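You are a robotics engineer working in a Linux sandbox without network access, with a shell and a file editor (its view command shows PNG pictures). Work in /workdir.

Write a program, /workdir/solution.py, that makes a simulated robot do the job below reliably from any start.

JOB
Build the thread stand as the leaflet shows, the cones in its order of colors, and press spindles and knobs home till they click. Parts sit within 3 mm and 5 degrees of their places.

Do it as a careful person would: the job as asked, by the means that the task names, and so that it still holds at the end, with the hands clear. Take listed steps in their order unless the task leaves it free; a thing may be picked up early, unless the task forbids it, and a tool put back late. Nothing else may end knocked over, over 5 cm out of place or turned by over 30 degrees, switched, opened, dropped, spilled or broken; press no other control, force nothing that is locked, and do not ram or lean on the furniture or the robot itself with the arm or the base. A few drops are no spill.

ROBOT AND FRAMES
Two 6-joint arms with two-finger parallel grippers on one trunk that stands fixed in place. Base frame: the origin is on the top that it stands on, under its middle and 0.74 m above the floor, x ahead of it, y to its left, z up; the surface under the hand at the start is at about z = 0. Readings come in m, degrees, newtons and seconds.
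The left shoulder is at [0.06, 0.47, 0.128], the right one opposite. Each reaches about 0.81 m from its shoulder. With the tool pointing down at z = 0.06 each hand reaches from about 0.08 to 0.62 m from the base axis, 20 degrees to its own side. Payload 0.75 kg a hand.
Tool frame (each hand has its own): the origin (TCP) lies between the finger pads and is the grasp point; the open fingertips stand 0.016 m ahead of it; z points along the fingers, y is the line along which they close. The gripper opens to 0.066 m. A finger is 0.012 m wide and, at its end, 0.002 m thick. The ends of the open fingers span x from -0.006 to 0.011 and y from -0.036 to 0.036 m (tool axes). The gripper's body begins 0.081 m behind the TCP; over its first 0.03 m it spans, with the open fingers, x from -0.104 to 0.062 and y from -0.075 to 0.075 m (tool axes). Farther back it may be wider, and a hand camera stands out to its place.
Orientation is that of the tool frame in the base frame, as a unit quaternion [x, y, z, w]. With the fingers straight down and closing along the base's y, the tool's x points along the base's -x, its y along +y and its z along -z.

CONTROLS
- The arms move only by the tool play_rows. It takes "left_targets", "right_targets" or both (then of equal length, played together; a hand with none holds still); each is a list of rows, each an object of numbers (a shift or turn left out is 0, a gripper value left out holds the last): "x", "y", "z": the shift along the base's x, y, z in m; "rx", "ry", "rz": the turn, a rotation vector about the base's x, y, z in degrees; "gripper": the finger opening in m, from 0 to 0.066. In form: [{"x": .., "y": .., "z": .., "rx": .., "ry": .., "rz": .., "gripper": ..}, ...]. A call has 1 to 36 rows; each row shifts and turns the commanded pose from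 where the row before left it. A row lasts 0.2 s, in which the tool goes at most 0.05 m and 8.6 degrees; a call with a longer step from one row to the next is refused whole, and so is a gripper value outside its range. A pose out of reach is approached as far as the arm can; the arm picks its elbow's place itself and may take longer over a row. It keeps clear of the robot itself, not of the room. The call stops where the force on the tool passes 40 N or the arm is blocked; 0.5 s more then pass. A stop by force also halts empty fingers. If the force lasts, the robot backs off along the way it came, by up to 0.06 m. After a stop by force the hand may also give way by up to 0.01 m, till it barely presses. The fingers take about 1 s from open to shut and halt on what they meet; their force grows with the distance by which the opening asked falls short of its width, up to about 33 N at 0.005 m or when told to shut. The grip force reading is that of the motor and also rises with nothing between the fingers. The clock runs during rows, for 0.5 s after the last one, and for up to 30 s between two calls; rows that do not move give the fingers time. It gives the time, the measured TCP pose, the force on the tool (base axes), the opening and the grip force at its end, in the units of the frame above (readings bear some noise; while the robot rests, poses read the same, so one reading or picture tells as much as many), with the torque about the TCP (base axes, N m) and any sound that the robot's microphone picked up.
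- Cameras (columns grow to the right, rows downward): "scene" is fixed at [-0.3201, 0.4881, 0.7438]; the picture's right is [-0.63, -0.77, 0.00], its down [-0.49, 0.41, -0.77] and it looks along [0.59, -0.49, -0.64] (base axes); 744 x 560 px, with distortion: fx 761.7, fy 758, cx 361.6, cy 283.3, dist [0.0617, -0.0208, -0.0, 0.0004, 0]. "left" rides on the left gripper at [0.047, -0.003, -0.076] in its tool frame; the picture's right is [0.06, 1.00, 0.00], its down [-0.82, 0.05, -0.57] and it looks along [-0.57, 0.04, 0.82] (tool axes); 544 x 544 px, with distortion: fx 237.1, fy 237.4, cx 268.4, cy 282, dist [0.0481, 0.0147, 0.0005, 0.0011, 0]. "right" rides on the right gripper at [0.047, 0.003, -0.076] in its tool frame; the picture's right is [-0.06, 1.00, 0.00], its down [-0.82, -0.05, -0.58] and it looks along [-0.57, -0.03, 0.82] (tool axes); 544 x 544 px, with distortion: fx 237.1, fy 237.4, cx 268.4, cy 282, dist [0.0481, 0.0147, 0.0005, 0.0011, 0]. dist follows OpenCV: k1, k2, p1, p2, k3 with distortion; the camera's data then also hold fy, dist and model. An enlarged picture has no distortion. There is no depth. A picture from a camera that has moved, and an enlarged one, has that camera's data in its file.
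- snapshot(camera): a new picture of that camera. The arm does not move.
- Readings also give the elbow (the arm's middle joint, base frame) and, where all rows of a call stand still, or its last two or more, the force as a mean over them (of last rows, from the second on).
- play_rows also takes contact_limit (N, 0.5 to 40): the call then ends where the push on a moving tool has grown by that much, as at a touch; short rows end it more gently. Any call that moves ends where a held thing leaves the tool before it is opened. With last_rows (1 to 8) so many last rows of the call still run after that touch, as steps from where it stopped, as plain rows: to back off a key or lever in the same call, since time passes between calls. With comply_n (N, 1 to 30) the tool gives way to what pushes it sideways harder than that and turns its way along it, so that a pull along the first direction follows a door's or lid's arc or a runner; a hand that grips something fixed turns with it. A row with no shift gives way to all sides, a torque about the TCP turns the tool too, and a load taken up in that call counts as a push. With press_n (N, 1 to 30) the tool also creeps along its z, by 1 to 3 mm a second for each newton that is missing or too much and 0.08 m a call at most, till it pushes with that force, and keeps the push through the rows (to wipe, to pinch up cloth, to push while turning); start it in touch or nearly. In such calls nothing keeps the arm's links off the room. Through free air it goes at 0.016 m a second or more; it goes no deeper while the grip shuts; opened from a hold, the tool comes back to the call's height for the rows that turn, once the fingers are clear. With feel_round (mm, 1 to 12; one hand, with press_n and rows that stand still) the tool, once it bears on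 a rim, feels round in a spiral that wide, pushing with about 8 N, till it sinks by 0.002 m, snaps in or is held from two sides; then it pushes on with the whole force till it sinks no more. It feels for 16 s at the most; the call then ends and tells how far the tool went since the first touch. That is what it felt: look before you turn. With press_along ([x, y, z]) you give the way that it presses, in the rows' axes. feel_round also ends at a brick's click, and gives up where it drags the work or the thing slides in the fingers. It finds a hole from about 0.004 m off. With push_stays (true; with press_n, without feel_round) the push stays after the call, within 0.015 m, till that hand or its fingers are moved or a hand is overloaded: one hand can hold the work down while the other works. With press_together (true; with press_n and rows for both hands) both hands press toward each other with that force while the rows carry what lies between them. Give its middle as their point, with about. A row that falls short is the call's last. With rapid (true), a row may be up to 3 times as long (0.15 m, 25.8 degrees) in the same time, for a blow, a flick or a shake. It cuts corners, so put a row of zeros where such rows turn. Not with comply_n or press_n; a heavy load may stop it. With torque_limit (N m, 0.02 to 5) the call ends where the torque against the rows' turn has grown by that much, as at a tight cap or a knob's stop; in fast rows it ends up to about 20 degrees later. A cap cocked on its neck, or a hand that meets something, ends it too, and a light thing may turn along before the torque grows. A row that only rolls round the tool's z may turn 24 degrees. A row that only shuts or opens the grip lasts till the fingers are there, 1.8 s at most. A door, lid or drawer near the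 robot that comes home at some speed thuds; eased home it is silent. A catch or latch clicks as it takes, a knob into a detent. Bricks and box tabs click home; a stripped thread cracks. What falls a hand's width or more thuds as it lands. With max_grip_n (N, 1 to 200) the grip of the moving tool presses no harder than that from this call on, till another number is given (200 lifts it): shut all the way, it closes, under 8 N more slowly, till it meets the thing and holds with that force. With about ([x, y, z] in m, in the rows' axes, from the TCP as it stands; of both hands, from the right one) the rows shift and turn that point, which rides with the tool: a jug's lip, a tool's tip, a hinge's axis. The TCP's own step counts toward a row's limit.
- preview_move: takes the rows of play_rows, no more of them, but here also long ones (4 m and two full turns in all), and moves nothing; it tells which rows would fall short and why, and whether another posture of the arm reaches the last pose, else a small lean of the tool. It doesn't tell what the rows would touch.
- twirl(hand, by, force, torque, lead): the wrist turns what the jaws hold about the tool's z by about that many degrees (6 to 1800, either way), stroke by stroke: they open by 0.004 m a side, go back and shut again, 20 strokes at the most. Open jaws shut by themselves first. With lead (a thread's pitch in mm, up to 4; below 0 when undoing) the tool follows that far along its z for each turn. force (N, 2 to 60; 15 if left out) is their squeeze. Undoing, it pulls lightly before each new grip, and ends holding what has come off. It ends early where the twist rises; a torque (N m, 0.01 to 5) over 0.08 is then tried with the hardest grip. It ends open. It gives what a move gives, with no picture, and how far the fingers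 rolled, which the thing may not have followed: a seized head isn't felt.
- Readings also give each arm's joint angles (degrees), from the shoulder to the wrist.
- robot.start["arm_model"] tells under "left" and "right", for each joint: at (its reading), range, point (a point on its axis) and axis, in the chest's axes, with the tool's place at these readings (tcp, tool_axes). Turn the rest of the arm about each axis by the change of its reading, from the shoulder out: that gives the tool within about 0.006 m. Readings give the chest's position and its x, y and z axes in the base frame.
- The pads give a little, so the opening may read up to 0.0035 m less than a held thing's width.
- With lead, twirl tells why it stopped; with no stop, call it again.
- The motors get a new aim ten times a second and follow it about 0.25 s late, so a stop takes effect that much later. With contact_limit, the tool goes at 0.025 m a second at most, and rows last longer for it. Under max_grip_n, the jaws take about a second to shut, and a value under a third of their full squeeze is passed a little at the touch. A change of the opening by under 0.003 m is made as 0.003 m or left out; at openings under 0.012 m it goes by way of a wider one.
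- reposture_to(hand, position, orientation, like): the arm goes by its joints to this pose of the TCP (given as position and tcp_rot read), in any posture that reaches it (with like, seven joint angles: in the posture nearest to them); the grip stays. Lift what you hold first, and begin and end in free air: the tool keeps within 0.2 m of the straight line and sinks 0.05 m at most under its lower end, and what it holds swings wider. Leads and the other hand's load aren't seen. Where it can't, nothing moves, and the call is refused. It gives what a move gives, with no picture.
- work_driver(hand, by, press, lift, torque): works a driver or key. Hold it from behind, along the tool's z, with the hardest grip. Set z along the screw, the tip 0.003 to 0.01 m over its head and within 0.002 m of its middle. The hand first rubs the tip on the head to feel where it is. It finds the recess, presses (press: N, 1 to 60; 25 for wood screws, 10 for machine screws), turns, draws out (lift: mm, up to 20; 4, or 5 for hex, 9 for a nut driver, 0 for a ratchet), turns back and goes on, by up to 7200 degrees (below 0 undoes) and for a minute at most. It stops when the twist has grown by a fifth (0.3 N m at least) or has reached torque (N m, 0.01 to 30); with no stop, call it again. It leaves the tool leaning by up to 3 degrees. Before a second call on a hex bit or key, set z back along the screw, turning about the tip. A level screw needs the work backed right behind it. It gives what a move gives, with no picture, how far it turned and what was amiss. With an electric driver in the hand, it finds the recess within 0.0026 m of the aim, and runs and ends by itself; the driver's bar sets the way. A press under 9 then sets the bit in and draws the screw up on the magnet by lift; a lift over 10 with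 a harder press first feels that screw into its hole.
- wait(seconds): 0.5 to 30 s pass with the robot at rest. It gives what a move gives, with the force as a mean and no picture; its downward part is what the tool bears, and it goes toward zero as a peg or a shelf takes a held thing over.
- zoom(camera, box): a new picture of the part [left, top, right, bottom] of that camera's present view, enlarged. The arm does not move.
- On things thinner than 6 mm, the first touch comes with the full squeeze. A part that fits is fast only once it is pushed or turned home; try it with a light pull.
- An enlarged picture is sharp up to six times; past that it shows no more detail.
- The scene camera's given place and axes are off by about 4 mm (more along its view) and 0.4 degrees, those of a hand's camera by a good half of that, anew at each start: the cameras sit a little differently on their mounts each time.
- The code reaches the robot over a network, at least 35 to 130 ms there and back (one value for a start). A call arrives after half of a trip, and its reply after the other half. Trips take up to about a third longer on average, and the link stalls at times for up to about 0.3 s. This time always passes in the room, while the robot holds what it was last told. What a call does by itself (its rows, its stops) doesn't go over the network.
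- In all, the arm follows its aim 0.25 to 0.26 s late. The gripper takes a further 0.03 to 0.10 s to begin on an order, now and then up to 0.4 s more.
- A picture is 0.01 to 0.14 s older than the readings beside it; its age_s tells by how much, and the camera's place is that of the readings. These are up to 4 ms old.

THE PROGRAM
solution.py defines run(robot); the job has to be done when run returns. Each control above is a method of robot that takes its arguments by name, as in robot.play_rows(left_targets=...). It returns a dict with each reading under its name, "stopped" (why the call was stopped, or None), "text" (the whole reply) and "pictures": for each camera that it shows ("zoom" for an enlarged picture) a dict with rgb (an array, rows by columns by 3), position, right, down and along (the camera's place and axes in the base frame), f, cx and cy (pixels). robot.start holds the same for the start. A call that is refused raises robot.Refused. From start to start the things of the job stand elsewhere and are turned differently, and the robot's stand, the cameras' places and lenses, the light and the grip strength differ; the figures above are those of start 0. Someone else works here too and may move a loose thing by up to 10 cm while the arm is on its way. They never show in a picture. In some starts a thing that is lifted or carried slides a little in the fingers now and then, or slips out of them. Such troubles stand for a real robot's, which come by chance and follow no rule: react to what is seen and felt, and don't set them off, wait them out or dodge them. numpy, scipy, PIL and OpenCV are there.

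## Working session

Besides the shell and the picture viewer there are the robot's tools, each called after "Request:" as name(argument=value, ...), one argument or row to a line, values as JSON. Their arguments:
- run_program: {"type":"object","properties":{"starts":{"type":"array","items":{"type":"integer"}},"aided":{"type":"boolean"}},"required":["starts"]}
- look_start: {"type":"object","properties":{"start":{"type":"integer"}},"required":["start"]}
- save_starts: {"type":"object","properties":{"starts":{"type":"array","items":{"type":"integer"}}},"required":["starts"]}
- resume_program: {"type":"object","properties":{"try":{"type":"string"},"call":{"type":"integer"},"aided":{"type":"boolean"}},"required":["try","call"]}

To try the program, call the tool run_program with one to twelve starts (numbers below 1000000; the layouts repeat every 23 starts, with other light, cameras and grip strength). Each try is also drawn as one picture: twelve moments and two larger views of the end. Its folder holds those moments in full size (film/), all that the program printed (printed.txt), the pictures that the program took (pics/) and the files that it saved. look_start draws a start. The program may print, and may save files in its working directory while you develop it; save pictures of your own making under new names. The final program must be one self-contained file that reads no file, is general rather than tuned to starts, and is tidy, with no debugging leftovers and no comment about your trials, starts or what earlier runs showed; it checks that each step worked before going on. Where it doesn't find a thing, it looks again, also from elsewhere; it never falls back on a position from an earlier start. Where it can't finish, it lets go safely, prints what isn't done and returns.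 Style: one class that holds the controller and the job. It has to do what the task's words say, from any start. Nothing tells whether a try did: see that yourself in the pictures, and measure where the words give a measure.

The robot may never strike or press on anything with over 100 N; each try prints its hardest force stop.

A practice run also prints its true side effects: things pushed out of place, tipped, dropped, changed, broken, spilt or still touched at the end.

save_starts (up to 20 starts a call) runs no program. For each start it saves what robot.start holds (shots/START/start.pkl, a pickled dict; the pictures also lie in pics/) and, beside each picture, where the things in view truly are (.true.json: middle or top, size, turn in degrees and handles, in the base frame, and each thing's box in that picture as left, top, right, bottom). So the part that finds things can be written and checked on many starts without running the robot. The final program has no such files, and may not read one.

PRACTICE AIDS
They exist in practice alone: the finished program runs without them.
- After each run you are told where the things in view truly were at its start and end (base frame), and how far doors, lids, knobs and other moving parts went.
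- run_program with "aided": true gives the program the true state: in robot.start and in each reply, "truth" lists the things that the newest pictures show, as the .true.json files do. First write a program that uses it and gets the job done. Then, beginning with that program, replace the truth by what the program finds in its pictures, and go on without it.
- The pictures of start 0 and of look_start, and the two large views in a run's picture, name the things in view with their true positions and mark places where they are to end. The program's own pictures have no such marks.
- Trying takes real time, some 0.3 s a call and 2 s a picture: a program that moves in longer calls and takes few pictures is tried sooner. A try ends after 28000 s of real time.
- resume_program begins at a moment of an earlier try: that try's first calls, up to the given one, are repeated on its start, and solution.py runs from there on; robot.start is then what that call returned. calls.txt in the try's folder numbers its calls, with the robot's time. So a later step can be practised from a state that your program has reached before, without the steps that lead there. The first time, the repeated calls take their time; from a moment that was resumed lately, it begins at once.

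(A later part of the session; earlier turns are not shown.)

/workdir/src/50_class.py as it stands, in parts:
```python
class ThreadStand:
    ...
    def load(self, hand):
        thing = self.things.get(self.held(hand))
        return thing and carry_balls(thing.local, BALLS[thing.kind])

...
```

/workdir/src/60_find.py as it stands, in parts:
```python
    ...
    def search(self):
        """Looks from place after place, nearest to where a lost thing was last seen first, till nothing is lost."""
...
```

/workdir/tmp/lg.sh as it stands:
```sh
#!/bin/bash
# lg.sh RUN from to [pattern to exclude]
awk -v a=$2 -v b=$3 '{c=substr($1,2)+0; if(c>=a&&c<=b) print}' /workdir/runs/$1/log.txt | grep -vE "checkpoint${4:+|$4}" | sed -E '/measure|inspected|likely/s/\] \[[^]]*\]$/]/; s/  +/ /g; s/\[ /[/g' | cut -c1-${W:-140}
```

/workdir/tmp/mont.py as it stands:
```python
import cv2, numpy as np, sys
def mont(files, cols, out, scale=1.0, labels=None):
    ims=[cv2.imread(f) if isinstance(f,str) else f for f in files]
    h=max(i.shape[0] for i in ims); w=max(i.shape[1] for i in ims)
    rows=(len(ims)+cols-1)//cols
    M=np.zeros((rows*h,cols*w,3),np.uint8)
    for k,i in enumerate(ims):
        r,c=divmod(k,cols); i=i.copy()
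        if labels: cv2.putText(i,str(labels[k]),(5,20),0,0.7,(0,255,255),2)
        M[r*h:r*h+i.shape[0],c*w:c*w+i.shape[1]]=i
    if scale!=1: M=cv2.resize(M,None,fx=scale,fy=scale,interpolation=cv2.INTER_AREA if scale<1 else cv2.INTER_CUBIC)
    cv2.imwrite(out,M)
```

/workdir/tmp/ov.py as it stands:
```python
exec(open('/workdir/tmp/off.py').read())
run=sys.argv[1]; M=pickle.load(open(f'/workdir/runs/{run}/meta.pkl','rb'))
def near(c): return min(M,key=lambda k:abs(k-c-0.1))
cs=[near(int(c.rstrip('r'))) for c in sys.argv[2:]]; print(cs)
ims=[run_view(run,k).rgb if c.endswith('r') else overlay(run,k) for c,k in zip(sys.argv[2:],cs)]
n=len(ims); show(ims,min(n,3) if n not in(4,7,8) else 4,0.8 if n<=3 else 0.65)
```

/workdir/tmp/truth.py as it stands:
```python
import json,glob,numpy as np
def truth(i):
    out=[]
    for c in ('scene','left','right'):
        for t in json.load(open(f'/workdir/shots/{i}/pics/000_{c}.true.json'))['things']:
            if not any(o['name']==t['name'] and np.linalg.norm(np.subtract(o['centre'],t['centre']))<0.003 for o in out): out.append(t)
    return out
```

Request:
run_program(
  starts=[47,48,49,50,51,52,64,66,67,68],
)

```text
start 47: the program ran to its end; ended at 1028 s after 672 calls; force stops 0; side effects: none; picture: runs/045_start47/film.png
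truly, at the start (base frame, m): thread stand base middle [0.262, -0.024, 0.011], turned -87.0 degrees; felt pad middle [0.4, -0.06, 0.005], turned 110.0 degrees; embroidery cone middle [0.328, -0.312, 0.035], turned 16.0 degrees; felt pad middle [0.159, -0.339, 0.005], turned 75.0 degrees; embroidery cone middle [0.309, 0.249, 0.035], turned -86.0 degrees; felt pad middle [0.445, -0.171, 0.005], turned -73.0 degrees; embroidery cone middle [0.141, -0.249, 0.035], turned -74.0 degrees; felt pad middle [0.425, -0.431, 0.005], turned 124.0 degrees; embroidery cone middle [0.122, 0.136, 0.035], turned -126.0 degrees; thread guide bar middle [0.473, 0.059, 0.017], turned -86.0 degrees; guide post middle [0.227, 0.373, 0.091], turned -85.0 degrees; guide post middle [0.235, 0.283, 0.091], turned -85.0 degrees; spindle middle [0.183, 0.369, 0.053], turned -85.0 degrees; spindle middle [0.187, 0.324, 0.053], turned -85.0 degrees; spindle middle [0.191, 0.28, 0.053], turned -85.0 degrees; spindle middle [0.231, 0.328, 0.053], turned -85.0 degrees
truly, at the end (base frame, m): thread stand base middle [0.262, -0.024, 0.011], turned -87.0 degrees; felt pad middle [0.264, 0.068, 0.026], turned 105.0 degrees; embroidery cone middle [0.264, 0.07, 0.066], turned 48.0 degrees; felt pad middle [0.273, -0.116, 0.026], turned 72.0 degrees; embroidery cone middle [0.267, 0.007, 0.066], turned 52.0 degrees; felt pad middle [0.266, 0.007, 0.026], turned 17.0 degrees; embroidery cone middle [0.27, -0.055, 0.066], turned -77.0 degrees; felt pad middle [0.269, -0.055, 0.026], turned 168.0 degrees; embroidery cone middle [0.273, -0.116, 0.066], turned -155.0 degrees; thread guide bar middle [0.268, -0.024, 0.161], turned -87.0 degrees; guide post middle [0.261, 0.124, 0.092], turned -119.0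 degrees; guide post middle [0.275, -0.172, 0.092], turned -149.0 degrees; spindle middle [0.27, -0.055, 0.054], turned -154.0 degrees; spindle middle [0.266, 0.007, 0.054], turned -154.0 degrees; spindle middle [0.273, -0.117, 0.054], turned 164.0 degrees; spindle middle [0.263, 0.069, 0.054], turned -32.0 degrees
[425 670s] left hand did not get there (stopped in row 9 (
finished calls 672 cpu 83

start 48: the program ran to its end; ended at 1140 s after 756 calls; force stops 0; side effects: none; picture: runs/045_start48/film.png
truly, at the start (base frame, m): thread stand base middle [0.296, -0.017, 0.011], turned -89.0 degrees; felt pad middle [0.382, -0.292, 0.005], turned 57.0 degrees; embroidery cone middle [0.508, -0.227, 0.035], turned 78.0 degrees; felt pad middle [0.082, -0.218, 0.005], turned 67.0 degrees; embroidery cone middle [0.123, 0.105, 0.035], turned -98.0 degrees; felt pad middle [0.198, -0.353, 0.005], turned 115.0 degrees; embroidery cone middle [0.387, 0.191, 0.035], turned 109.0 degrees; felt pad middle [0.27, -0.433, 0.005], turned -153.0 degrees; embroidery cone middle [0.396, 0.304, 0.035], turned 81.0 degrees; thread guide bar middle [0.466, -0.022, 0.017], turned -92.0 degrees; guide post middle [0.319, 0.344, 0.091], turned -116.0 degrees; guide post middle [0.279, 0.263, 0.091], turned -116.0 degrees; spindle middle [0.279, 0.363, 0.053], turned -116.0 degrees; spindle middle [0.259, 0.323, 0.053], turned -116.0 degrees; spindle middle [0.239, 0.283, 0.053], turned -116.0 degrees; spindle middle [0.299, 0.303, 0.053], turned -116.0 degrees
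truly, at the end (base frame, m): thread stand base middle [0.296, -0.017, 0.011], turned -89.0 degrees; felt pad middle [0.303, -0.048, 0.026], turned 99.0 degrees; embroidery cone middle [0.301, 0.076, 0.066], turned 121.0 degrees; felt pad middle [0.301, 0.014, 0.026], turned -80.0 degrees; embroidery cone middle [0.302, 0.014, 0.066], turned -79.0 degrees; felt pad middle [0.3, 0.076, 0.026], turned -28.0 degrees; embroidery cone middle [0.302, -0.049, 0.066], turned 79.0 degrees; felt pad middle [0.304, -0.11, 0.026], turned -86.0 degrees; embroidery cone middle [0.304, -0.112, 0.066], turned 137.0 degrees; thread guide bar middle [0.302, -0.017, 0.161], turned -89.0 degrees; guide post middle [0.299, 0.131, 0.092], turned -146.0 degrees; guide post middle [0.305, -0.165, 0.092], turned -169.0 degrees; spindle middle [0.304, -0.11, 0.054], turned -132.0 degrees; spindle middle [0.303, -0.048, 0.054], turned -128.0 degrees; spindle middle [0.301, 0.014, 0.054], turned -159.0 degrees; spindle middle [0.3, 0.076, 0.054], turned 86.0 degrees
[105 212s] spindle 1 did not go in; [317 526s] pad 1 did not go in; [365 588s] pad 2 did not go in; [414 648s] pad 3 did not go in
finished calls 756 cpu 82

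start 49: the program ran to its end; ended at 1193 s after 782 calls; force stops 0; side effects: none; picture: runs/045_start49/film.png
truly, at the start (base frame, m): thread stand base middle [0.224, -0.05, 0.011], turned -90.0 degrees; felt pad middle [0.169, -0.354, 0.005], turned 22.0 degrees; embroidery cone middle [0.238, 0.196, 0.035], turned -63.0 degrees; felt pad middle [0.313, -0.292, 0.005], turned 52.0 degrees; embroidery cone middle [0.287, 0.268, 0.035], turned 165.0 degrees; felt pad middle [0.45, -0.412, 0.005], turned 57.0 degrees; embroidery cone middle [0.336, -0.103, 0.035], turned 165.0 degrees; felt pad middle [0.445, -0.325, 0.005], turned 121.0 degrees; embroidery cone middle [0.032, -0.091, 0.035], turned -20.0 degrees; thread guide bar middle [0.408, -0.001, 0.017], turned -97.0 degrees; guide post middle [0.127, 0.312, 0.091], turned -71.0 degrees; guide post middle [0.156, 0.227, 0.091], turned -71.0 degrees; spindle middle [0.085, 0.298, 0.053], turned -71.0 degrees; spindle middle [0.1, 0.255, 0.053], turned -71.0 degrees; spindle middle [0.114, 0.213, 0.053], turned -71.0 degrees; spindle middle [0.141, 0.269, 0.053], turned -71.0 degrees
truly, at the end (base frame, m): thread stand base middle [0.224, -0.05, 0.011], turned -90.0 degrees; felt pad middle [0.23, -0.143, 0.026], turned 43.0 degrees; embroidery cone middle [0.23, 0.042, 0.066], turned -79.0 degrees; felt pad middle [0.23, 0.043, 0.026], turned -40.0 degrees; embroidery cone middle [0.23, -0.018, 0.066], turned 140.0 degrees; felt pad middle [0.23, -0.019, 0.026], turned 123.0 degrees; embroidery cone middle [0.229, -0.082, 0.066], turned -177.0 degrees; felt pad middle [0.23, -0.081, 0.026], turned 159.0 degrees; embroidery cone middle [0.229, -0.142, 0.066], turned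 -41.0 degrees; thread guide bar middle [0.23, -0.05, 0.161], turned -90.0 degrees; guide post middle [0.23, 0.098, 0.092], turned -66.0 degrees; guide post middle [0.23, -0.198, 0.092], turned -30.0 degrees; spindle middle [0.23, -0.081, 0.054], turned -127.0 degrees; spindle middle [0.23, -0.019, 0.054], turned 102.0 degrees; spindle middle [0.23, -0.143, 0.054], turned 158.0 degrees; spindle middle [0.23, 0.043, 0.054], turned -99.0 degrees
[303 516s] pad 2 did not go in; [574 897s] post 2 did not go in; [647 998s] bar did not go in; [664 1017s] bar did not go in
finished calls 782 cpu 79

start 50: the program ran to its end; ended at 1068 s after 706 calls; force stops 0; side effects: none; picture: runs/045_start50/film.png
truly, at the start (base frame, m): thread stand base middle [0.218, -0.045, 0.011], turned -91.0 degrees; felt pad middle [0.347, -0.198, 0.005], turned -61.0 degrees; embroidery cone middle [0.578, -0.285, 0.035], turned 26.0 degrees; felt pad middle [0.1, -0.337, 0.005], turned 117.0 degrees; embroidery cone middle [0.381, 0.09, 0.035], turned -100.0 degrees; felt pad middle [0.261, -0.271, 0.005], turned 56.0 degrees; embroidery cone middle [0.458, -0.337, 0.035], turned -175.0 degrees; felt pad middle [0.28, -0.359, 0.005], turned -99.0 degrees; embroidery cone middle [0.338, 0.19, 0.035], turned -140.0 degrees; thread guide bar middle [0.462, 0.023, 0.017], turned -97.0 degrees; guide post middle [0.25, 0.288, 0.091], turned -92.0 degrees; guide post middle [0.247, 0.198, 0.091], turned -92.0 degrees; spindle middle [0.206, 0.289, 0.053], turned -92.0 degrees; spindle middle [0.204, 0.244, 0.053], turned -92.0 degrees; spindle middle [0.203, 0.199, 0.053], turned -92.0 degrees; spindle middle [0.248, 0.243, 0.053], turned -92.0 degrees
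truly, at the end (base frame, m): thread stand base middle [0.218, -0.045, 0.011], turned -91.0 degrees; felt pad middle [0.224, -0.015, 0.026], turned -52.0 degrees; embroidery cone middle [0.226, 0.049, 0.066], turned 79.0 degrees; felt pad middle [0.222, -0.138, 0.026], turned 122.0 degrees; embroidery cone middle [0.225, -0.015, 0.066], turned -127.0 degrees; felt pad middle [0.224, -0.076, 0.026], turned 38.0 degrees; embroidery cone middle [0.224, -0.075, 0.066], turned -134.0 degrees; felt pad middle [0.225, 0.048, 0.026], turned 143.0 degrees; embroidery cone middle [0.223, -0.139, 0.066], turned -111.0 degrees; thread guide bar middle [0.224, -0.045, 0.161], turned -91.0 degrees; guide post middle [0.226, 0.103, 0.092], turned -110.0 degrees; guide post middle [0.222, -0.193, 0.092], turned -24.0 degrees; spindle middle [0.223, -0.138, 0.054], turned -124.0 degrees; spindle middle [0.223, -0.076, 0.054], turned -131.0 degrees; spindle middle [0.224, -0.014, 0.054], turned -167.0 degrees; spindle middle [0.225, 0.048, 0.054], turned -93.0 degrees
[262 440s] pad 2 did not go in; [277 458s] pad 2 did not go in; [299 482s] pad 2 did not go in; [313 497s] pad 2 did not go in
finished calls 706 cpu 88

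start 51: the program ran to its end; ended at 1168 s after 779 calls; force stops 0; side effects: none; picture: runs/045_start51/film.png
truly, at the start (base frame, m): thread stand base middle [0.131, 0.048, 0.011], turned 81.0 degrees; felt pad middle [0.476, -0.26, 0.005], turned 148.0 degrees; embroidery cone middle [0.331, -0.104, 0.035], turned -105.0 degrees; felt pad middle [0.457, -0.121, 0.005], turned 127.0 degrees; embroidery cone middle [0.357, 0.12, 0.035], turned 33.0 degrees; felt pad middle [0.33, -0.02, 0.005], turned 99.0 degrees; embroidery cone middle [0.313, 0.217, 0.035], turned -75.0 degrees; felt pad middle [0.29, -0.324, 0.005], turned 25.0 degrees; embroidery cone middle [0.305, -0.211, 0.035], turned -7.0 degrees; thread guide bar middle [0.475, 0.029, 0.017], turned -92.0 degrees; guide post middle [0.247, 0.394, 0.091], turned -68.0 degrees; guide post middle [0.281, 0.31, 0.091], turned -68.0 degrees; spindle middle [0.206, 0.377, 0.053], turned -68.0 degrees; spindle middle [0.223, 0.335, 0.053], turned -68.0 degrees; spindle middle [0.24, 0.294, 0.053], turned -68.0 degrees; spindle middle [0.264, 0.352, 0.053], turned -68.0 degrees
truly, at the end (base frame, m): thread stand base middle [0.131, 0.048, 0.011], turned 81.0 degrees; felt pad middle [0.12, 0.018, 0.026], turned -167.0 degrees; embroidery cone middle [0.111, -0.044, 0.066], turned -72.0 degrees; felt pad middle [0.111, -0.044, 0.026], turned -154.0 degrees; embroidery cone middle [0.121, 0.017, 0.066], turned 6.0 degrees; felt pad middle [0.138, 0.14, 0.026], turned 84.0 degrees; embroidery cone middle [0.129, 0.079, 0.066], turned -102.0 degrees; felt pad middle [0.129, 0.079, 0.026], turned -141.0 degrees; embroidery cone middle [0.14, 0.141, 0.066], turned 58.0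 degrees; thread guide bar middle [0.125, 0.049, 0.161], turned -99.0 degrees; guide post middle [0.147, 0.195, 0.092], turned -118.0 degrees; guide post middle [0.102, -0.098, 0.092], turned -120.0 degrees; spindle middle [0.111, -0.043, 0.054], turned -172.0 degrees; spindle middle [0.129, 0.079, 0.054], turned 1.0 degrees; spindle middle [0.12, 0.018, 0.054], turned -174.0 degrees; spindle middle [0.139, 0.14, 0.054], turned -101.0 degrees
[548 872s] bar did not go in; [574 902s] bar did not go in; [600 933s] bar did not go in; [620 956s] bar did not go in; [643 982s] bar did not go in; [727 1095s] knob 2 did not go in
finished calls 779 cpu 81

start 52: the program ran to its end; ended at 1242 s after 760 calls; force stops 0; side effects: none; picture: runs/045_start52/film.png
truly, at the start (base frame, m): thread stand base middle [0.249, 0.077, 0.011], turned 101.0 degrees; felt pad middle [0.501, -0.204, 0.005], turned -115.0 degrees; embroidery cone middle [0.271, -0.345, 0.035], turned 35.0 degrees; felt pad middle [0.36, -0.181, 0.005], turned -172.0 degrees; embroidery cone middle [0.365, 0.324, 0.035], turned 143.0 degrees; felt pad middle [0.102, -0.211, 0.005], turned 19.0 degrees; embroidery cone middle [0.18, -0.229, 0.035], turned 100.0 degrees; felt pad middle [0.167, -0.352, 0.005], turned -96.0 degrees; embroidery cone middle [0.36, 0.184, 0.035], turned 2.0 degrees; thread guide bar middle [0.415, 0.05, 0.017], turned -90.0 degrees; guide post middle [0.113, 0.306, 0.091], turned -89.0 degrees; guide post middle [0.115, 0.216, 0.091], turned -89.0 degrees; spindle middle [0.069, 0.305, 0.053], turned -89.0 degrees; spindle middle [0.07, 0.26, 0.053], turned -89.0 degrees; spindle middle [0.071, 0.215, 0.053], turned -89.0 degrees; spindle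 middle [0.114, 0.261, 0.053], turned -89.0 degrees
truly, at the end (base frame, m): thread stand base middle [0.249, 0.077, 0.011], turned 101.0 degrees; felt pad middle [0.261, -0.015, 0.026], turned -146.0 degrees; embroidery cone middle [0.261, -0.015, 0.066], turned 64.0 degrees; felt pad middle [0.225, 0.167, 0.026], turned -117.0 degrees; embroidery cone middle [0.249, 0.046, 0.066], turned 104.0 degrees; felt pad middle [0.237, 0.107, 0.026], turned 35.0 degrees; embroidery cone middle [0.237, 0.107, 0.066], turned 163.0 degrees; felt pad middle [0.249, 0.045, 0.026], turned 161.0 degrees; embroidery cone middle [0.225, 0.167, 0.066], turned -5.0 degrees; thread guide bar middle [0.243, 0.076, 0.161], turned -79.0 degrees; guide post middle [0.215, 0.221, 0.092], turned -68.0 degrees; guide post middle [0.271, -0.069, 0.092], turned -83.0 degrees; spindle middle [0.26, -0.015, 0.054], turned -147.0 degrees; spindle middle [0.249, 0.046, 0.054], turned 17.0 degrees; spindle middle [0.237, 0.106, 0.054], turned -143.0 degrees; spindle middle [0.225, 0.167, 0.054], turned -37.0 degrees
[132 258s] spindle 2 did not go in; [518 860s] blue cone did not go in
finished calls 760 cpu 138

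start 64: the program ran to its end; ended at 1073 s after 693 calls; force stops 0; side effects: none; picture: runs/045_start64/film.png
truly, at the start (base frame, m): thread stand base middle [0.224, -0.05, 0.011], turned -90.0 degrees; felt pad middle [0.195, -0.418, 0.005], turned 65.0 degrees; embroidery cone middle [0.035, 0.125, 0.035], turned 122.0 degrees; felt pad middle [0.199, -0.264, 0.005], turned -16.0 degrees; embroidery cone middle [0.411, 0.137, 0.035], turned -62.0 degrees; felt pad middle [0.393, -0.44, 0.005], turned -98.0 degrees; embroidery cone middle [0.047, -0.112, 0.035], turned 5.0 degrees; felt pad middle [0.336, -0.344, 0.005], turned 90.0 degrees; embroidery cone middle [0.306, -0.131, 0.035], turned 177.0 degrees; thread guide bar middle [0.408, -0.098, 0.017], turned -94.0 degrees; guide post middle [0.233, 0.334, 0.091], turned -101.0 degrees; guide post middle [0.216, 0.245, 0.091], turned -101.0 degrees; spindle middle [0.19, 0.342, 0.053], turned -101.0 degrees; spindle middle [0.181, 0.298, 0.053], turned -101.0 degrees; spindle middle [0.173, 0.254, 0.053], turned -101.0 degrees; spindle middle [0.225, 0.29, 0.053], turned -101.0 degrees
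truly, at the end (base frame, m): thread stand base middle [0.224, -0.05, 0.011], turned -90.0 degrees; felt pad middle [0.23, -0.144, 0.026], turned 96.0 degrees; embroidery cone middle [0.23, 0.042, 0.066], turned 128.0 degrees; felt pad middle [0.23, -0.081, 0.026], turned -9.0 degrees; embroidery cone middle [0.231, -0.019, 0.066], turned -90.0 degrees; felt pad middle [0.23, -0.02, 0.026], turned -43.0 degrees; embroidery cone middle [0.23, -0.08, 0.066], turned -8.0 degrees; felt pad middle [0.231, 0.042, 0.026], turned -124.0 degrees; embroidery cone middle [0.231, -0.142, 0.066], turned -164.0 degrees; thread guide bar middle [0.23, -0.05, 0.161], turned -90.0 degrees; guide post middle [0.23, 0.098, 0.092], turned -117.0 degrees; guide post middle [0.23, -0.198, 0.092], turned -172.0 degrees; spindle middle [0.23, -0.081, 0.054], turned -129.0 degrees; spindle middle [0.23, -0.019, 0.054], turned -159.0 degrees; spindle middle [0.23, -0.143, 0.054], turned 153.0 degrees; spindle middle [0.23, 0.043, 0.054], turned -40.0 degrees
[261 446s] pad 2 did not go in; [278 464s] pad 2 did not go in; [283 477s] GONE red cone [412.35 138.73  -0.65]; [298 495s] pad 2 is not seen at its seat; [549 858s] post 2 did not go in
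finished calls 693 cpu 91

start 66: the program ran to its end; ended at 1117 s after 705 calls; force stops 0; side effects: none; picture: runs/045_start66/film.png
truly, at the start (base frame, m): thread stand base middle [0.143, 0.034, 0.011], turned -85.0 degrees; felt pad middle [0.363, -0.32, 0.005], turned 82.0 degrees; embroidery cone middle [0.28, -0.055, 0.035], turned -143.0 degrees; felt pad middle [0.064, -0.322, 0.005], turned 175.0 degrees; embroidery cone middle [0.261, 0.106, 0.035], turned -113.0 degrees; felt pad middle [0.254, -0.174, 0.005], turned -172.0 degrees; embroidery cone middle [0.364, -0.126, 0.035], turned -123.0 degrees; felt pad middle [0.272, -0.332, 0.005], turned 115.0 degrees; embroidery cone middle [0.338, 0.133, 0.035], turned 179.0 degrees; thread guide bar middle [0.434, -0.076, 0.017], turned -91.0 degrees; guide post middle [0.302, 0.334, 0.091], turned -104.0 degrees; guide post middle [0.281, 0.247, 0.091], turned -104.0 degrees; spindle middle [0.259, 0.345, 0.053], turned -104.0 degrees; spindle middle [0.249, 0.301, 0.053], turned -104.0 degrees; spindle middle [0.238, 0.257, 0.053], turned -104.0 degrees; spindle middle [0.291, 0.291, 0.053], turned -104.0 degrees
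truly, at the end (base frame, m): thread stand base middle [0.143, 0.034, 0.011], turned -85.0 degrees; felt pad middle [0.141, 0.127, 0.026], turned 129.0 degrees; embroidery cone middle [0.142, 0.127, 0.066], turned -144.0 degrees; felt pad middle [0.157, -0.058, 0.026], turned 175.0 degrees; embroidery cone middle [0.146, 0.064, 0.066], turned -126.0 degrees; felt pad middle [0.152, 0.003, 0.026], turned 141.0 degrees; embroidery cone middle [0.152, 0.004, 0.066], turned -65.0 degrees; felt pad middle [0.147, 0.064, 0.026], turned 26.0 degrees; embroidery cone middle [0.158, -0.06, 0.066], turned 118.0 degrees; thread guide bar middle [0.149, 0.035, 0.161], turned -85.0 degrees; guide post middle [0.136, 0.182, 0.092], turned -152.0 degrees; guide post middle [0.162, -0.113, 0.092], turned -140.0 degrees; spindle middle [0.157, -0.059, 0.054], turned -159.0 degrees; spindle middle [0.146, 0.065, 0.054], turned -172.0 degrees; spindle middle [0.141, 0.127, 0.054], turned -49.0 degrees; post knob middle [0.162, -0.113, 0.175], turned 159.0 degrees
[329 551s] pad 3 is not seen in the fingers
finished calls 705 cpu 89

start 67: the program ran to its end; ended at 1395 s after 913 calls; force stops 0; side effects: none; picture: runs/045_start67/film.png
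truly, at the start (base frame, m): thread stand base middle [0.304, -0.022, 0.011], turned -90.0 degrees; felt pad middle [0.138, -0.24, 0.005], turned 99.0 degrees; embroidery cone middle [0.078, 0.112, 0.035], turned 91.0 degrees; felt pad middle [0.405, -0.148, 0.005], turned -4.0 degrees; embroidery cone middle [0.302, 0.203, 0.035], turned -27.0 degrees; felt pad middle [0.255, -0.286, 0.005], turned -98.0 degrees; embroidery cone middle [0.434, -0.232, 0.035], turned -170.0 degrees; felt pad middle [0.363, -0.324, 0.005], turned 89.0 degrees; embroidery cone middle [0.39, 0.254, 0.035], turned 143.0 degrees; thread guide bar middle [0.466, 0.035, 0.017], turned -89.0 degrees; guide post middle [0.253, 0.381, 0.091], turned -100.0 degrees; guide post middle [0.238, 0.292, 0.091], turned -100.0 degrees; spindle middle [0.21, 0.388, 0.053], turned -100.0 degrees; spindle middle [0.202, 0.343, 0.053], turned -100.0 degrees; spindle middle [0.195, 0.299, 0.053], turned -100.0 degrees; spindle middle [0.245, 0.336, 0.053], turned -100.0 degrees
truly, at the end (base frame, m): thread stand base middle [0.304, -0.022, 0.011], turned -90.0 degrees; felt pad middle [0.31, 0.009, 0.026], turned -32.0 degrees; embroidery cone middle [0.31, 0.071, 0.066], turned 124.0 degrees; felt pad middle [0.31, -0.115, 0.026], turned 93.0 degrees; embroidery cone middle [0.31, 0.01, 0.066], turned -45.0 degrees; felt pad middle [0.31, -0.053, 0.026], turned -91.0 degrees; embroidery cone middle [0.309, -0.053, 0.066], turned -129.0 degrees; felt pad middle [0.31, 0.071, 0.026], turned -13.0 degrees; embroidery cone middle [0.311, -0.114, 0.066], turned 66.0 degrees; thread guide bar middle [0.31, -0.022, 0.161], turned -90.0 degrees; guide post middle [0.309, 0.126, 0.092], turned -130.0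 degrees; guide post middle [0.311, -0.17, 0.092], turned -167.0 degrees; spindle middle [0.31, -0.115, 0.054], turned 167.0 degrees; post knob middle [0.311, -0.17, 0.175], turned 14.0 degrees; post knob middle [0.309, 0.126, 0.175], turned -78.0 degrees; parts block middle [0.223, 0.34, 0.012], turned -100.0 degrees
[75 164s] GONE red cone [301.41 200.56  -0.92]; [157 311s] spindle 2 did not go in; [179 336s] spindle 2 did not go in; [183 340s] GONE base [309.15 -23.91  20.98]; [296 510s] pad 2 did not go in; [405 668s] pad 4 did not go in; [595 959s] post 2 did not go in; [612 978s] post 2 did not go in; [627 994s] post 2 did not go in; [649 1020s] post 2 did not go in
finished calls 913 cpu 94

start 68: the program ran to its end; ended at 1333 s after 854 calls; force stops 0; side effects: none; picture: runs/045_start68/film.png
truly, at the start (base frame, m): thread stand base middle [0.196, 0.039, 0.011], turned 117.0 degrees; felt pad middle [0.286, -0.424, 0.005], turned 7.0 degrees; embroidery cone middle [0.379, 0.067, 0.035], turned 136.0 degrees; felt pad middle [0.129, -0.297, 0.005], turned 38.0 degrees; embroidery cone middle [0.406, 0.279, 0.035], turned 120.0 degrees; felt pad middle [0.297, -0.34, 0.005], turned -60.0 degrees; embroidery cone middle [0.094, -0.174, 0.035], turned 75.0 degrees; felt pad middle [0.426, -0.211, 0.005], turned -119.0 degrees; embroidery cone middle [0.122, 0.309, 0.035], turned -76.0 degrees; thread guide bar middle [0.454, 0.001, 0.017], turned -88.0 degrees; guide post middle [0.299, 0.354, 0.091], turned -73.0 degrees; guide post middle [0.326, 0.268, 0.091], turned -73.0 degrees; spindle middle [0.257, 0.34, 0.053], turned -73.0 degrees; spindle middle [0.27, 0.297, 0.053], turned -73.0 degrees; spindle middle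 [0.284, 0.254, 0.053], turned -73.0 degrees; spindle middle [0.312, 0.311, 0.053], turned -73.0 degrees
truly, at the end (base frame, m): thread stand base middle [0.196, 0.039, 0.011], turned 117.0 degrees; felt pad middle [0.204, 0.009, 0.026], turned 80.0 degrees; embroidery cone middle [0.232, -0.047, 0.066], turned 108.0 degrees; felt pad middle [0.233, -0.047, 0.026], turned 118.0 degrees; embroidery cone middle [0.205, 0.008, 0.066], turned 93.0 degrees; felt pad middle [0.176, 0.064, 0.026], turned -179.0 degrees; embroidery cone middle [0.176, 0.065, 0.066], turned 84.0 degrees; felt pad middle [0.149, 0.118, 0.026], turned 132.0 degrees; embroidery cone middle [0.147, 0.119, 0.066], turned -83.0 degrees; thread guide bar middle [0.19, 0.036, 0.161], turned -63.0 degrees; guide post middle [0.257, -0.096, 0.092], turned -113.0 degrees; guide post middle [0.123, 0.168, 0.092], turned -111.0 degrees; spindle middle [0.232, -0.047, 0.054], turned -130.0 degrees; spindle middle [0.176, 0.064, 0.054], turned 14.0 degrees; spindle middle [0.204, 0.008, 0.054], turned -165.0 degrees; spindle middle [0.148, 0.119, 0.054], turned -100.0 degrees
[263 453s] pad 4 did not go in; [320 529s] pad 2 did not go in; [339 553s] pad 2 did not go in; [402 643s] pad 3 is not seen in the fingers; [583 916s] post 2 did not go in; [636 986s] post 1 is not seen at its seat; [690 1064s] bar did not go in; [695 1069s] post 1 is not seen in its hole
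finished calls 854 cpu 115
```

```bash
cd /workdir && cat runs/045_start48/printed.txt | cut -c1-300; python3 - <<'E'
import re,glob,numpy as np
np.set_printoptions(precision=1,suppress=True,linewidth=200)
from collections import defaultdict
D=defaultdict(list)
for f in sorted(glob.glob('runs/04[345]*/log.txt')):
    L=open(f).read().splitlines()
    for i,l in enumerate(L):
        if ' lowered' in l:
            for m in L[i+1:i+3]:
                k=re.search(r'measure (.*?) (\d\.\d+) (\d+) \[(.*?)\] \[(.*?)\]',m)
                if k:
                    v=np.array(k[4].split(),float); t=np.array(k[5].split(),float); n=k[1]; kind='cone' if 'cone' in n else n.split()[0]
                    D[kind].append((round(np.hypot(*v[:2]),1),round(np.hypot(*t),1),f.split('/')[1],l.split()[0])); break
for k,v in D.items():
    print(k,len(v),np.percentile([a[0] for a in v],[50,90,100]),sorted(v)[-3:],'tilt',max(a[1] for a in v))
E
```

```text
[105 212s] spindle 1 did not go in; [317 526s] pad 1 did not go in; [365 588s] pad 2 did not go in; [414 648s] pad 3 did not go in
finished calls 756 cpu 82
spindle 104 [0.4 0.7 0.9] [(np.float64(0.8), np.float64(0.1), '044_start41', '[166'), (np.float64(0.9), np.float64(0.2), '045_start47', '[163'), (np.float64(0.9), np.float64(0.2), '045_start49', '[143')] tilt 0.4
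pad 104 [0.6 0.9 1.3] [(np.float64(1.1), np.float64(0.2), '043_start30', '[383'), (np.float64(1.3), np.float64(0.0), '043_start35', '[266'), (np.float64(1.3), np.float64(0.1), '045_start47', '[267')] tilt 0.3
cone 105 [1.1 2.  3.3] [(np.float64(3.0), np.float64(0.2), '045_start50', '[480'), (np.float64(3.3), np.float64(0.5), '043_start35', '[425'), (np.float64(3.3), np.float64(0.5), '045_start47', '[463')] tilt 1.4
post 52 [0.3 0.6 1. ] [(np.float64(0.7), np.float64(0.0), '045_start49', '[587'), (np.float64(0.8), np.float64(0.3), '044_start38', '[576'), (np.float64(1.0), np.float64(0.8), '045_start68', '[633')] tilt 0.8
bar 27 [0.6 1.2 1.5] [(np.float64(1.3), np.float64(0.1), '045_start47', '[589'), (np.float64(1.3), np.float64(0.1), '045_start49', '[691'), (np.float64(1.5), np.float64(0.0), '044_start45', '[578')] tilt 0.2
knob 50 [0.7 1.3 1.7] [(np.float64(1.5), np.float64(0.3), '043_start34', '[680'), (np.float64(1.6), np.float64(0.2), '044_start38', '[643'), (np.float64(1.7), np.float64(0.3), '045_start51', '[742')] tilt 0.3
```

```bash
cd /workdir && W=200 tmp/lg.sh 045_start51 528 668 'likely|measure' | head -40; echo; W=200 tmp/lg.sh 045_start50 240 335 'likely|pinch' | head -50
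```

```text
[531 849s] at grasp [0.24 0.52 1.75]
[532 850s] width 21.1 32.2
[534 853s] hold bar 0.92 167 moved [0.22 0.07 -0.02] [0.02 0.26 -0.01] w 21.1
[534 853s] mate bar 0 cost 0.0 0
[540 863s] hold bar 0.86 156 moved [-0. -0.01 0.06] [0. 0.04 0. ] w 21.1
[547 871s] try [0.3 -0.2 3.7 -0.1 -0.1 3.3] [-0.1 -1.8 0.5 -1.1 -1.6 1.3] [0.3 -3.6 2.5 1.2 -3.8 -0.8]
[548 872s] TROUBLE the bar did not go in
[550 874s] hold bar 0.86 155 moved [0.04 -0. -0.08] [-0.68 -0.09 0.25] w 21.1
[550 874s] mate bar 0 cost 0.3 0
[556 881s] hold bar 0.9 162 moved [0.01 -0.01 -0.02] [-0.01 -0.05 0. ] w 21.1
[573 901s] try [-0.3 -0.6 3. 0.5 -0.7 4.2] [0.4 -1.8 1.5 -0.3 -1.7 0.3] [-0.1 -1.8 3.5 0.4 -1.9 -1.8]
[574 902s] TROUBLE the bar did not go in
[576 904s] hold bar 0.83 150 moved [0.1 -0.01 -0. ] [-1.08 0.04 0.42] w 21.1
[576 904s] mate bar 0 cost 0.6 0
[582 911s] hold bar 0.88 160 moved [0. -0.02 -0.01] [0.01 0.04 -0. ] w 21.1
[599 931s] try [0.3 -0.3 1.6 -0.8 -0.2 4. ] [-0.6 -2.1 1.5 0.4 -2.3 0.5] [-0. -3.2 3.1 -0.1 -3.2 -1.2]
[600 933s] TROUBLE the bar did not go in
[602 934s] hold bar 0.88 157 moved [0.07 0.03 -0. ] [-0.83 -0.09 0.34] w 21.1
[602 934s] mate bar 0 cost 0.5 0
[608 942s] hold bar 0.9 161 moved [0.03 -0.02 -0.06] [-0.02 -0.01 0.01] w 21.1
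[619 954s] try [-0.6 -0.4 2. -0.1 -0.5 3.1] [0.3 -2.3 2.3 -0.5 -2.2 0.9] [-0.5 -2.5 3.2 0.8 -2.7 0.2] [0.7 -2.7 3.6 -0.1 -2.6 -0.2] [-0.2 -3.3 4.1 0.9 -3.5 -0.9] [1.2 -3.5 4.1 -0.1 -3.4 -0.9]
[620 956s] TROUBLE the bar did not go in
[622 957s] hold bar 0.86 154 moved [0.03 0.05 0.07] [-0.95 -0.16 0.41] w 21.1
[622 957s] mate bar 0 cost 0.2 0
[628 965s] hold bar 0.86 154 moved [0.03 -0.05 -0.05] [-0.01 0.02 0.01] w 21.1
[642 981s] try [0. 0.2 2.1 -0.1 0.2 4.4] [0.2 -2. 4.7 0.1 -2. 1.6] [-0.2 -2.1 4.8 -1.3 -2. 1.1] [-0.1 -3.2 5.6 0.5 -3.3 0.4] [0.9 -3.5 6.2 -0.1 -3.4 0.1] [0. -4.1 6.4 1.2 -4.4 -0.3]
[643 982s] TROUBLE the bar did not go in
[645 984s] hold bar 0.8 144 moved [0.85 0.03 1.49] [-1.24 0.18 0.57] w 21.1
[645 984s] mate bar 0 cost 0.9 0
[651 992s] hold bar 0.85 154 moved [-0.01 -0.03 0.03] [0.02 0.13 -0.01] w 21.1
[668 1011s] try [-0.7 0.2 0.9 -0.9 0.2 4.2] [-0.5 -0.6 -0.8 1.4 -0.9 0. ] [1.7 -0.5 -5.3 -0.1 -0.2 -5.1]

[241 412s] hold pad 2 0.61 67 moved [-0.87 0.08 1.37] [0.85 0.09 0.01] w 44.7
[241 412s] mate pad 2 1 cost 1.4 0
[244 419s] hold pad 2 0.63 69 moved [0.02 0.08 -0.03] [0.2 -0.3 0. ] w 44.7
[245 419s] measure base 0.82 165 [0.09 -0.07 -0.15] [0.02 -0.02]
[245 419s] measure spindle 3 0.69 84 [0.18 0.09 0.37] [-0.05 -0.15]
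[261 438s] try [0.8 1. 1.9] [0.6 0.6 -1.5] [1.2 2.2 -1. ]
[262 440s] TROUBLE the pad 2 did not go in
[264 441s] hold pad 2 0.67 74 moved [-0.07 -0.04 -0.12] [0.62 0.27 0.02] w 44.7
[264 441s] mate pad 2 1 cost 1.6 0
[267 444s] hold pad 2 0.65 71 moved [-0.03 -0.01 0.1 ] [0.13 -0.1 0. ] w 44.7
[268 444s] measure base 0.76 161 [-0.01 0.11 -0.18] [0.04 -0.04]
[268 444s] measure spindle 3 0.75 93 [0.25 0.08 0.42] [-0.13 -0.16]
[275 454s] STOPPED stopped in row 3 (right hand): the held thing left the tool; the comma
[275 454s] try [-0. -0.1 3.3] [-0.5 -1.1 -0.7] [0. 0.8 -2. ] [-0.3 0.4 -7.2]
[276 454s] hold pad 2 0.54 59 moved [-1.93 0.1 -1.41] [10.62 -0.52 1.36] w 44.7
[277 458s] TROUBLE the pad 2 did not go in
[279 459s] hold pad 2 0.63 71 moved [1.08 0.05 -0.24] [-1.48 -0.09 -0.31] w 44.7
[279 459s] mate pad 2 1 cost 2.9 0.008
[282 462s] hold pad 2 0.66 74 moved [-0.12 -0. 0.06] [0.51 0.07 0.1 ] w 44.7
[283 462s] measure base 0.8 218 [-0.15 0. -0.3 ] [0.02 -0.04]
[283 462s] measure spindle 3 0.69 48 [0.01 0.03 0.32] [0.03 -0.1 ]
[297 480s] STOPPED stopped in row 3 (right hand): the held thing left the tool; the comma
[297 480s] try [0.5 -0.4 1.6] [-0.3 0.7 -1.3] [0.2 1.8 -6.7]
[298 480s] hold pad 2 0.59 52 moved [-2.03 -0.03 -1.83] [4.72 -0.57 1.2 ] w 44.5
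[299 482s] TROUBLE the pad 2 did not go in
[301 484s] hold pad 2 0.64 57 moved [0.51 0.06 0.52] [-1.88 -0.76 -0.5 ] w 44.7
[301 484s] mate pad 2 1 cost 3.9 0.016
[304 486s] hold pad 2 0.66 72 moved [0.1 0.06 -0.13] [-0.29 -0.33 -0.06] w 44.7
[305 486s] measure base 0.79 250 [0.1 -0.07 -0.28] [0.02 -0.03]
[305 486s] measure spindle 3 0.41 48 [0.11 1.21 -0.07] [-0.08 0.15]
[312 496s] try [-0.4 0. 1.7] [-1. -1.2 -3.2] [-0.2 0.7 -3.1]
[313 497s] TROUBLE the pad 2 did not go in
[315 499s] hold pad 2 0.61 60 moved [-3.45 -0.17 -0.2 ] [8.24 0.78 2.76] w 44.7
[315 499s] mate pad 2 1 cost 6.6 0.024
[318 502s] hold pad 2 0.69 68 moved [-0.06 -0.08 0.06] [0.25 0.55 0.1 ] w 44.7
[319 502s] measure base 0.88 230 [0.04 0.03 -0.15] [-0.01 -0.01]
[319 502s] measure spindle 3 0.2 18 [0.01 0.1 -0.01] [-0.15 0.64]
[327 512s] try [0. -0.3 2.5] [0.3 1.2 -0.6] [-0.1 0.5 -6.1]
[328 512s] hold pad 2 0.63 62 moved [-0.22 0.02 -0.32] [3.24 -0.02 1.52] w 44.7
[329 515s] lowered [-0.39 0.32 -1.53] F[0.7 2.1 4.1] w44.7 stop=None
[332 518s] measure pad 2 0.69 51 [0.06 -0.02 -0.39] [-0.04 -0.01]
[332 518s] pick pad 1 right lean 0 cost 0.6 gape 0.064 [0. 0. 40.]
[334 526s] measure pad 1 0.76 96 [-0.88 -0.18 0.49] [-0.05 -0.04]
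```

```bash
cd /workdir && W=200 tmp/lg.sh 045_start67 565 700 'likely' | grep -v 'measure post' | head -48; echo; W=200 tmp/lg.sh 045_start68 625 720 'likely|pinch' | head -50
```

```text
[570 922s] at grasp [-0.42 0.58 0.55]
[571 923s] width 10.8 32.9
[573 926s] hold post 2 0.68 87 moved [-0.88 -0.24 0.48] [0.7 0.32 -0.55] w 10.8
[573 926s] mate post 2 5 cost 3.6 0
[577 936s] hold post 2 0.74 101 moved [0.19 0.21 -0.09] [-0.52 -0.1 0.4 ] w 10.8
[578 936s] measure base 0.98 79 [-0.64 -0.42 0.34] [0. 0.01]
[594 958s] try [0.5 -0.5 2.1] [0.5 0.5 1.3] [-0.2 -0.8 0.8] [-0.5 0.8 -2.4] [-0.5 -0.1 -3.1] [0.5 -0.7 -2.5]
[595 959s] TROUBLE the post 2 did not go in
[597 960s] hold post 2 0.72 99 moved [-0.09 0.22 0.15] [0.13 -0.16 -0.11] w 10.8
[597 960s] mate post 2 5 cost 3.8 0
[600 963s] hold post 2 0.72 99 moved [0.03 0. 0.15] [0.19 0. -0.15] w 10.8
[601 963s] measure base 0.98 79 [0.03 0.11 0.24] [0. 0.01]
[611 976s] try [0.3 -0. 3. ] [-0.6 0.2 -2. ] [1.2 -2. -1.9]
[612 978s] TROUBLE the post 2 did not go in
[614 979s] hold post 2 0.8 109 moved [-0.05 0.05 0.25] [0.23 -0.04 -0.18] w 10.8
[614 979s] mate post 2 5 cost 3.9 0
[617 982s] hold post 2 0.78 107 moved [-0.04 0.02 -0.14] [-0.16 -0.01 0.12] w 10.8
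[618 982s] measure base 0.98 79 [-0.09 -0.12 0.24] [0. 0.01]
[626 993s] try [-0.2 -0.4 1.1] [1.3 0.3 0.2] [1. -0.8 0.8]
[627 994s] TROUBLE the post 2 did not go in
[629 996s] hold post 2 0.74 102 moved [0.05 -0.01 0.15] [0.17 0. -0.13] w 10.8
[629 996s] mate post 2 5 cost 3.8 0
[632 998s] hold post 2 0.76 102 moved [-0.01 0.01 -0.03] [-0.02 -0. 0.01] w 10.8
[633 998s] measure base 0.95 79 [0.09 0.28 0.4 ] [0.01 0.01]
[648 1018s] try [0.4 -0.9 2.3] [-0.4 0.6 -2.1] [0.2 -0.1 -2.3]
[649 1020s] TROUBLE the post 2 did not go in
[651 1022s] hold post 2 0.77 105 moved [0.05 0.03 -0.28] [-0.25 -0.01 0.19] w 10.8
[651 1022s] mate post 2 5 cost 4.0 0
[654 1026s] hold post 2 0.73 100 moved [0.01 -0. 0.24] [0.25 -0.01 -0.19] w 10.8
[655 1026s] measure base 0.98 85 [-0.26 0.1 0.08] [0.02 -0.01]
[667 1043s] try [0.4 -0.4 0.6] [1.6 -1.1 -2.2] [1.4 -1.5 -2. ]
[668 1044s] TROUBLE the post 2 did not go in
[670 1046s] hold post 2 0.72 98 moved [-0.14 -0.02 0.08] [0.04 0. -0.03] w 10.8
[670 1046s] mate post 2 5 cost 4.6 0
[673 1048s] hold post 2 0.73 100 moved [0. 0. -0.1] [-0.09 -0.02 0.07] w 10.8
[674 1048s] measure base 0.96 76 [0.18 -0.11 0.27] [0.01 0.02]
[690 1069s] try [1.2 -0.2 -1.7] [-0.3 -0.1 -2.7] [-0.7 -0.5 -6.2]
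[691 1071s] lowered [0.43 -0.23 -1.07] F[7.5 -18.9 2.3] w10.8 stop=None
[694 1075s] pick post 1 left lean 0 cost 0.0 gape 0.024 [0. 0. 40.]

[630 978s] try [-0.1 -0.1 2.5] [0.2 -0.8 0.6] [0.1 -0. -3.3] [-0. 0.6 -5.5]
[633 982s] lowered [1.08 -3.8 2.64] F[0.4 2.8 8.1] w10.6 stop=None
[636 986s] measure post 1 0.32 50 [0.68 -0.73 -2.38] [0.09 -0.81]
[636 986s] TROUBLE the post 1 is not seen at its seat
[639 989s] inspected post 1 1 0.24 [122.84 173.84 100.33]
[640 989s] inspected post 1 1 0.32 [162.05 44.79 94.07]
[641 989s] inspected post 1 1 0.28 [124.01 168.82 111.35]
[642 989s] inspected post 1 1 0.36 [236.03 235.39 94.93]
[645 998s] inspected post 1 1 0.71 [125.58 165.76 86.23]
[648 1003s] inspected post 1 2 0.65 [125.23 165.49 91.52]
[651 1010s] inspected post 1 3 0.61 [125.09 165.58 91.25]
[651 1010s] pick bar left lean 20 cost 1.0 gape 0.04 [0. 0. 40.]
[653 1017s] measure bar 0.95 192 [-1.58 -1.36 -1.95] [0.01 -0.09]
[656 1020s] measure bar 0.83 162 [-0.25 -0.47 -0.28] [0.02 -0.02]
[662 1026s] at grasp [-0.77 0.14 0.53]
[663 1028s] width 21.1 32.7
[665 1030s] hold bar 0.83 149 moved [-0.05 -0.36 0.32] [-0.03 0.09 0.01] w 21.1
[665 1030s] mate bar 0 cost 0.0 0
[668 1038s] measure base 0.66 126 [0.49 0.29 -0.03] [0. 0.]
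[668 1038s] measure post 1 0.39 44 [0.12 0.09 0.18] [0.96 -2.61]
[671 1041s] hold bar 0.88 158 moved [0.05 -0.01 -0.09] [-0.04 0.17 0.01] w 21.1
[672 1041s] measure base 0.77 95 [-0.12 -0.45 0.01] [-0. 0.]
[672 1041s] measure post 2 0.41 45 [0.13 0.09 0.22] [0.18 0.12]
[688 1062s] try [-1.4 -0.4 1.7 -0.5 -0. 3.7] [1.9 -0.9 1. 1.5 -1.1 -0.1] [1.2 -1.3 -3.1 1.2 -1.3 -6.1]
[689 1062s] hold bar 0.89 158 moved [-0.17 -0.03 0.01] [1.8 0.12 -0.61] w 21.1
[690 1064s] TROUBLE the bar did not go in
[692 1065s] hold bar 0.89 158 moved [0.01 -0.01 0.01] [0.1 0.07 -0.03] w 21.1
[692 1065s] mate bar 0 cost 0.3 0
[695 1069s] measure base 0.73 127 [0.59 0.49 -0.11] [-0. -0.01]
[695 1069s] measure post 1 0.08 10 [-0. -0.04 0.02] [1.05 -2.85]
[695 1069s] TROUBLE the post 1 is not seen in its hole
[697 1071s] hold bar 0.88 157 moved [-0.02 -0.02 0.02] [0. 0.12 -0. ] w 21.1
[697 1071s] set down bar [300. 90. 1.] [0. 0. 1.]
[700 1076s] hold bar 0.88 157 moved [0.01 -0.01 -0.05] [-0.01 0.05 0. ] w 21.1
[702 1080s] down at [299.15 89.88 2.58]
[705 1084s] measure bar 0.95 186 [0.68 0.26 -0.85] [0.3 0.02]
[708 1087s] inspected post 1 1 0.8 [124.41 169.45 98.28]
[711 1092s] inspected post 1 2 0.68 [124.28 169.56 91.77]
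[714 1098s] inspected post 1 3 0.72 [124.26 169.47 91.34]
[714 1098s] pick bar left lean 0 cost 0.6 gape 0.04 [0. 0. 40.]
[716 1108s] measure bar 0.96 194 [-0.02 0.07 0.09] [0.33 -0.03]
[719 1111s] measure bar 0.94 185 [-0.05 0.08 -0.26] [0.33 -0.03]
```

```bash
cd /workdir && cat > tmp/t_tilt.py <<'E'
exec(open('/workdir/tmp/off.py').read())
for run in sorted(sum((glob.glob(f'/workdir/runs/{p}*') for p in sys.argv[1:]),[])):
    L=open(run+'/log.txt').read().splitlines(); out=[]; M=pickle.load(open(run+'/meta.pkl','rb')); inbar=False; low=[]
    for i,l in enumerate(L):
        if ' mate ' in l: inbar='mate bar' in l; post='mate post' in l; ms=[]
        if 'lowered' in l and post: low.append(re.search(r'\[(.*?)\]',l.split('lowered')[1])[1].split())
        m=re.search(r'measure (post \d) (\S+) (\d+) \[.*?\] \[(.*?)\]',l)
        if m and inbar: ms.append((m[2],np.array(m[4].split(),float)))
        if ' try ' in l and inbar and len(ms)==2:
            out.append(f"{ms[0][0]}{(ms[0][1]*2.98).round(1)} {ms[1][0]}{(ms[1][1]*2.98).round(1)} {'X' if any('TROUBLE' in x for x in L[i:i+4]) else 'ok'}"); inbar=False
    print(run[-11:],' | '.join(out[:2]),' low',[[round(float(x),1) for x in v] for v in low[-2:]])
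E
python3 tmp/t_tilt.py 044 045
```

```text
044_start38 0.61[0.9 0.1] 0.53[0.2 1.1] ok  low [[0.1, -0.6, 0.7], [0.3, -0.5, 1.0]]
044_start39 0.33[ 0.2 -0.7] 0.71[-0.1 -0.8] ok  low [[-0.8, 2.5, 1.5], [1.2, -0.9, 1.5]]
044_start40 0.53[-0.5  0.9] 0.59[-0.4  0.4] ok  low [[-0.8, 0.5, 1.0], [0.2, 0.2, 1.4]]
044_start41 0.7[0.9 0.2] 0.66[0.6 1.2] ok  low [[-0.4, 0.1, 1.2], [-0.5, 1.0, 0.5]]
044_start42 0.75[ 0.5 -0.3] 0.66[ 0.  -0.6] ok  low [[0.4, -0.7, 1.9], [1.5, -1.8, 2.4]]
044_start44 0.53[ 0.  -0.6] 0.71[-0.2 -1.2] X | 0.51[ 0.1 -0.7] 0.66[-0.1 -1.8] ok  low [[-1.6, 0.1, -1.6], [0.3, -0.1, 1.5]]
044_start45 0.49[ 1.4 -0.1] 0.33[0.1 1.3] ok  low [[0.4, -0.6, 0.8], [-0.1, -1.2, 2.2]]
044_start46 0.38[ 0.3 -0.9] 0.64[-0.4 -0.8] ok  low [[0.4, -0.5, -0.1], [1.0, 0.8, 1.6]]
045_start47 0.6[ 0.8 -0.5] 0.68[ 0.7 -1.8] ok  low [[1.1, -1.9, 1.3], [0.7, -0.1, 0.8]]
045_start48 0.53[0.4 0.2] 0.53[-0.   0.6] ok  low [[0.0, -1.0, 0.7], [-0.5, 0.8, 0.7]]
045_start49 0.67[-0.1  0.7] 0.66[-0.7  0.1] X | 0.75[-0.2  0.4] 0.48[-0.8 -0.3] X  low [[0.2, 1.0, -0.1], [-0.4, -0.8, 0.7]]
045_start50 0.43[ 0.4 -0.1] 0.68[ 0.5 -1.5] ok  low [[0.1, 0.1, 0.6], [0.7, -0.8, 0.7]]
045_start51 0.5[ 0.4 -0.7] 0.67[ 0.1 -1.4] X | 0.52[ 0.4 -0.5] 0.67[ 0.1 -1.7] X  low [[-0.2, -0.0, 1.7], [0.3, -1.0, 2.0]]
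045_start52 0.63[-0.3 -0.8] 0.6[-0.5 -0.7] ok  low [[0.6, -1.0, 1.7], [0.5, -0.2, 1.1]]
045_start64 0.75[0.6 0.2] 0.55[-0.  -0.3] ok  low [[-0.2, -0.7, -0.3], [-0.2, -0.1, 0.9]]
045_start66 0.59[0.2 0.6] 0.52[0. 1.] ok  low [[-0.4, 0.7, 1.3], [-0.3, 0.8, 1.6]]
045_start67 0.52[ 0.2 -0.8] 0.54[-0.3  0.6] X | 0.52[ 0.3 -0.8] 0.5[ 0.  -0.4] ok  low [[0.4, -0.2, -1.1], [0.4, 0.2, 0.8]]
045_start68 0.39[ 2.9 -7.8] 0.41[0.5 0.4] X | 0.67[0.8 0.6] 0.47[0.6 0.3] ok  low [[0.9, -2.4, 1.0], [1.1, -3.8, 2.6]]
```

```bash
cd /workdir && cat exp/j1.py; ls runs/045_start67/state_* | sed 's/.*state_//;s/.pkl//' | sort -n | tr '\n' ' '; W=150 tmp/lg.sh 045_start67 130 185 'likely|measure' | head -20; python3 tmp/ov.py 045_start67 183 577 578
```

```text
STOP_AT=None
def run(robot):
    s=start_dev(robot,'035_start0',455)
    finish_dev(s,s.build)
52 76 86 102 113 132 143 159 181 197 207 223 235 247 260 270 285 298 314 328 345 359 376 392 407 422 442 453 471 482 502 513 532 541 561 573 597 614 629 651 670 694 704 718 733 738 743 751 760 773 796 817 831 847 860 876 889 913 [132 268s] pick spindle 2 left lean 20 cost 1.1 gape 0.024 [0. 0. 40.]
[140 285s] at grasp [-0.1 -0.71 0.32]
[141 286s] width 10.6 33.7
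[143 289s] hold spindle 2 0.63 61 moved [0.09 0.45 0.24] [-0.27 -0.07 0.1 ] w 10.6
[143 289s] mate spindle 2 2 cost 0.0 0
[147 298s] hold spindle 2 0.51 50 moved [0.03 0.52 -0.04] [0.01 -0.3 -0. ] w 10.6
[156 309s] try [-0.1 -0.3 2.3] [1.7 -1.8 0.9] [1.8 -1.9 -0.5]
[157 311s] TROUBLE the spindle 2 did not go in
[159 312s] hold spindle 2 0.64 63 moved [0.04 -0.05 -0.06] [-0.01 -0. 0. ] w 10.6
[159 312s] mate spindle 2 2 cost 0.0 0
[162 315s] hold spindle 2 0.68 67 moved [-0.01 -0.02 -0.01] [0.04 0. -0.01] w 10.6
[178 334s] try [0.7 -0.1 1.6] [0.1 0.5 0.8] [0.7 -1.5 -0.1]
[179 336s] TROUBLE the spindle 2 did not go in
[181 337s] hold spindle 2 0.58 57 moved [0.07 0.18 -0.06] [-0.03 -0.12 0.01] w 10.6
[181 337s] mate spindle 2 2 cost 0.1 0
[183 340s] GONE base [309.15 -23.91 20.98]
[183 340s] spotted base [309.12 -23.78 20.93] 0.97 260
[184 340s] hold spindle 2 0.55 54 moved [-0.05 -0.03 0.02] [0.03 0.03 -0.01] w 10.6
[183, 577, 578]
```

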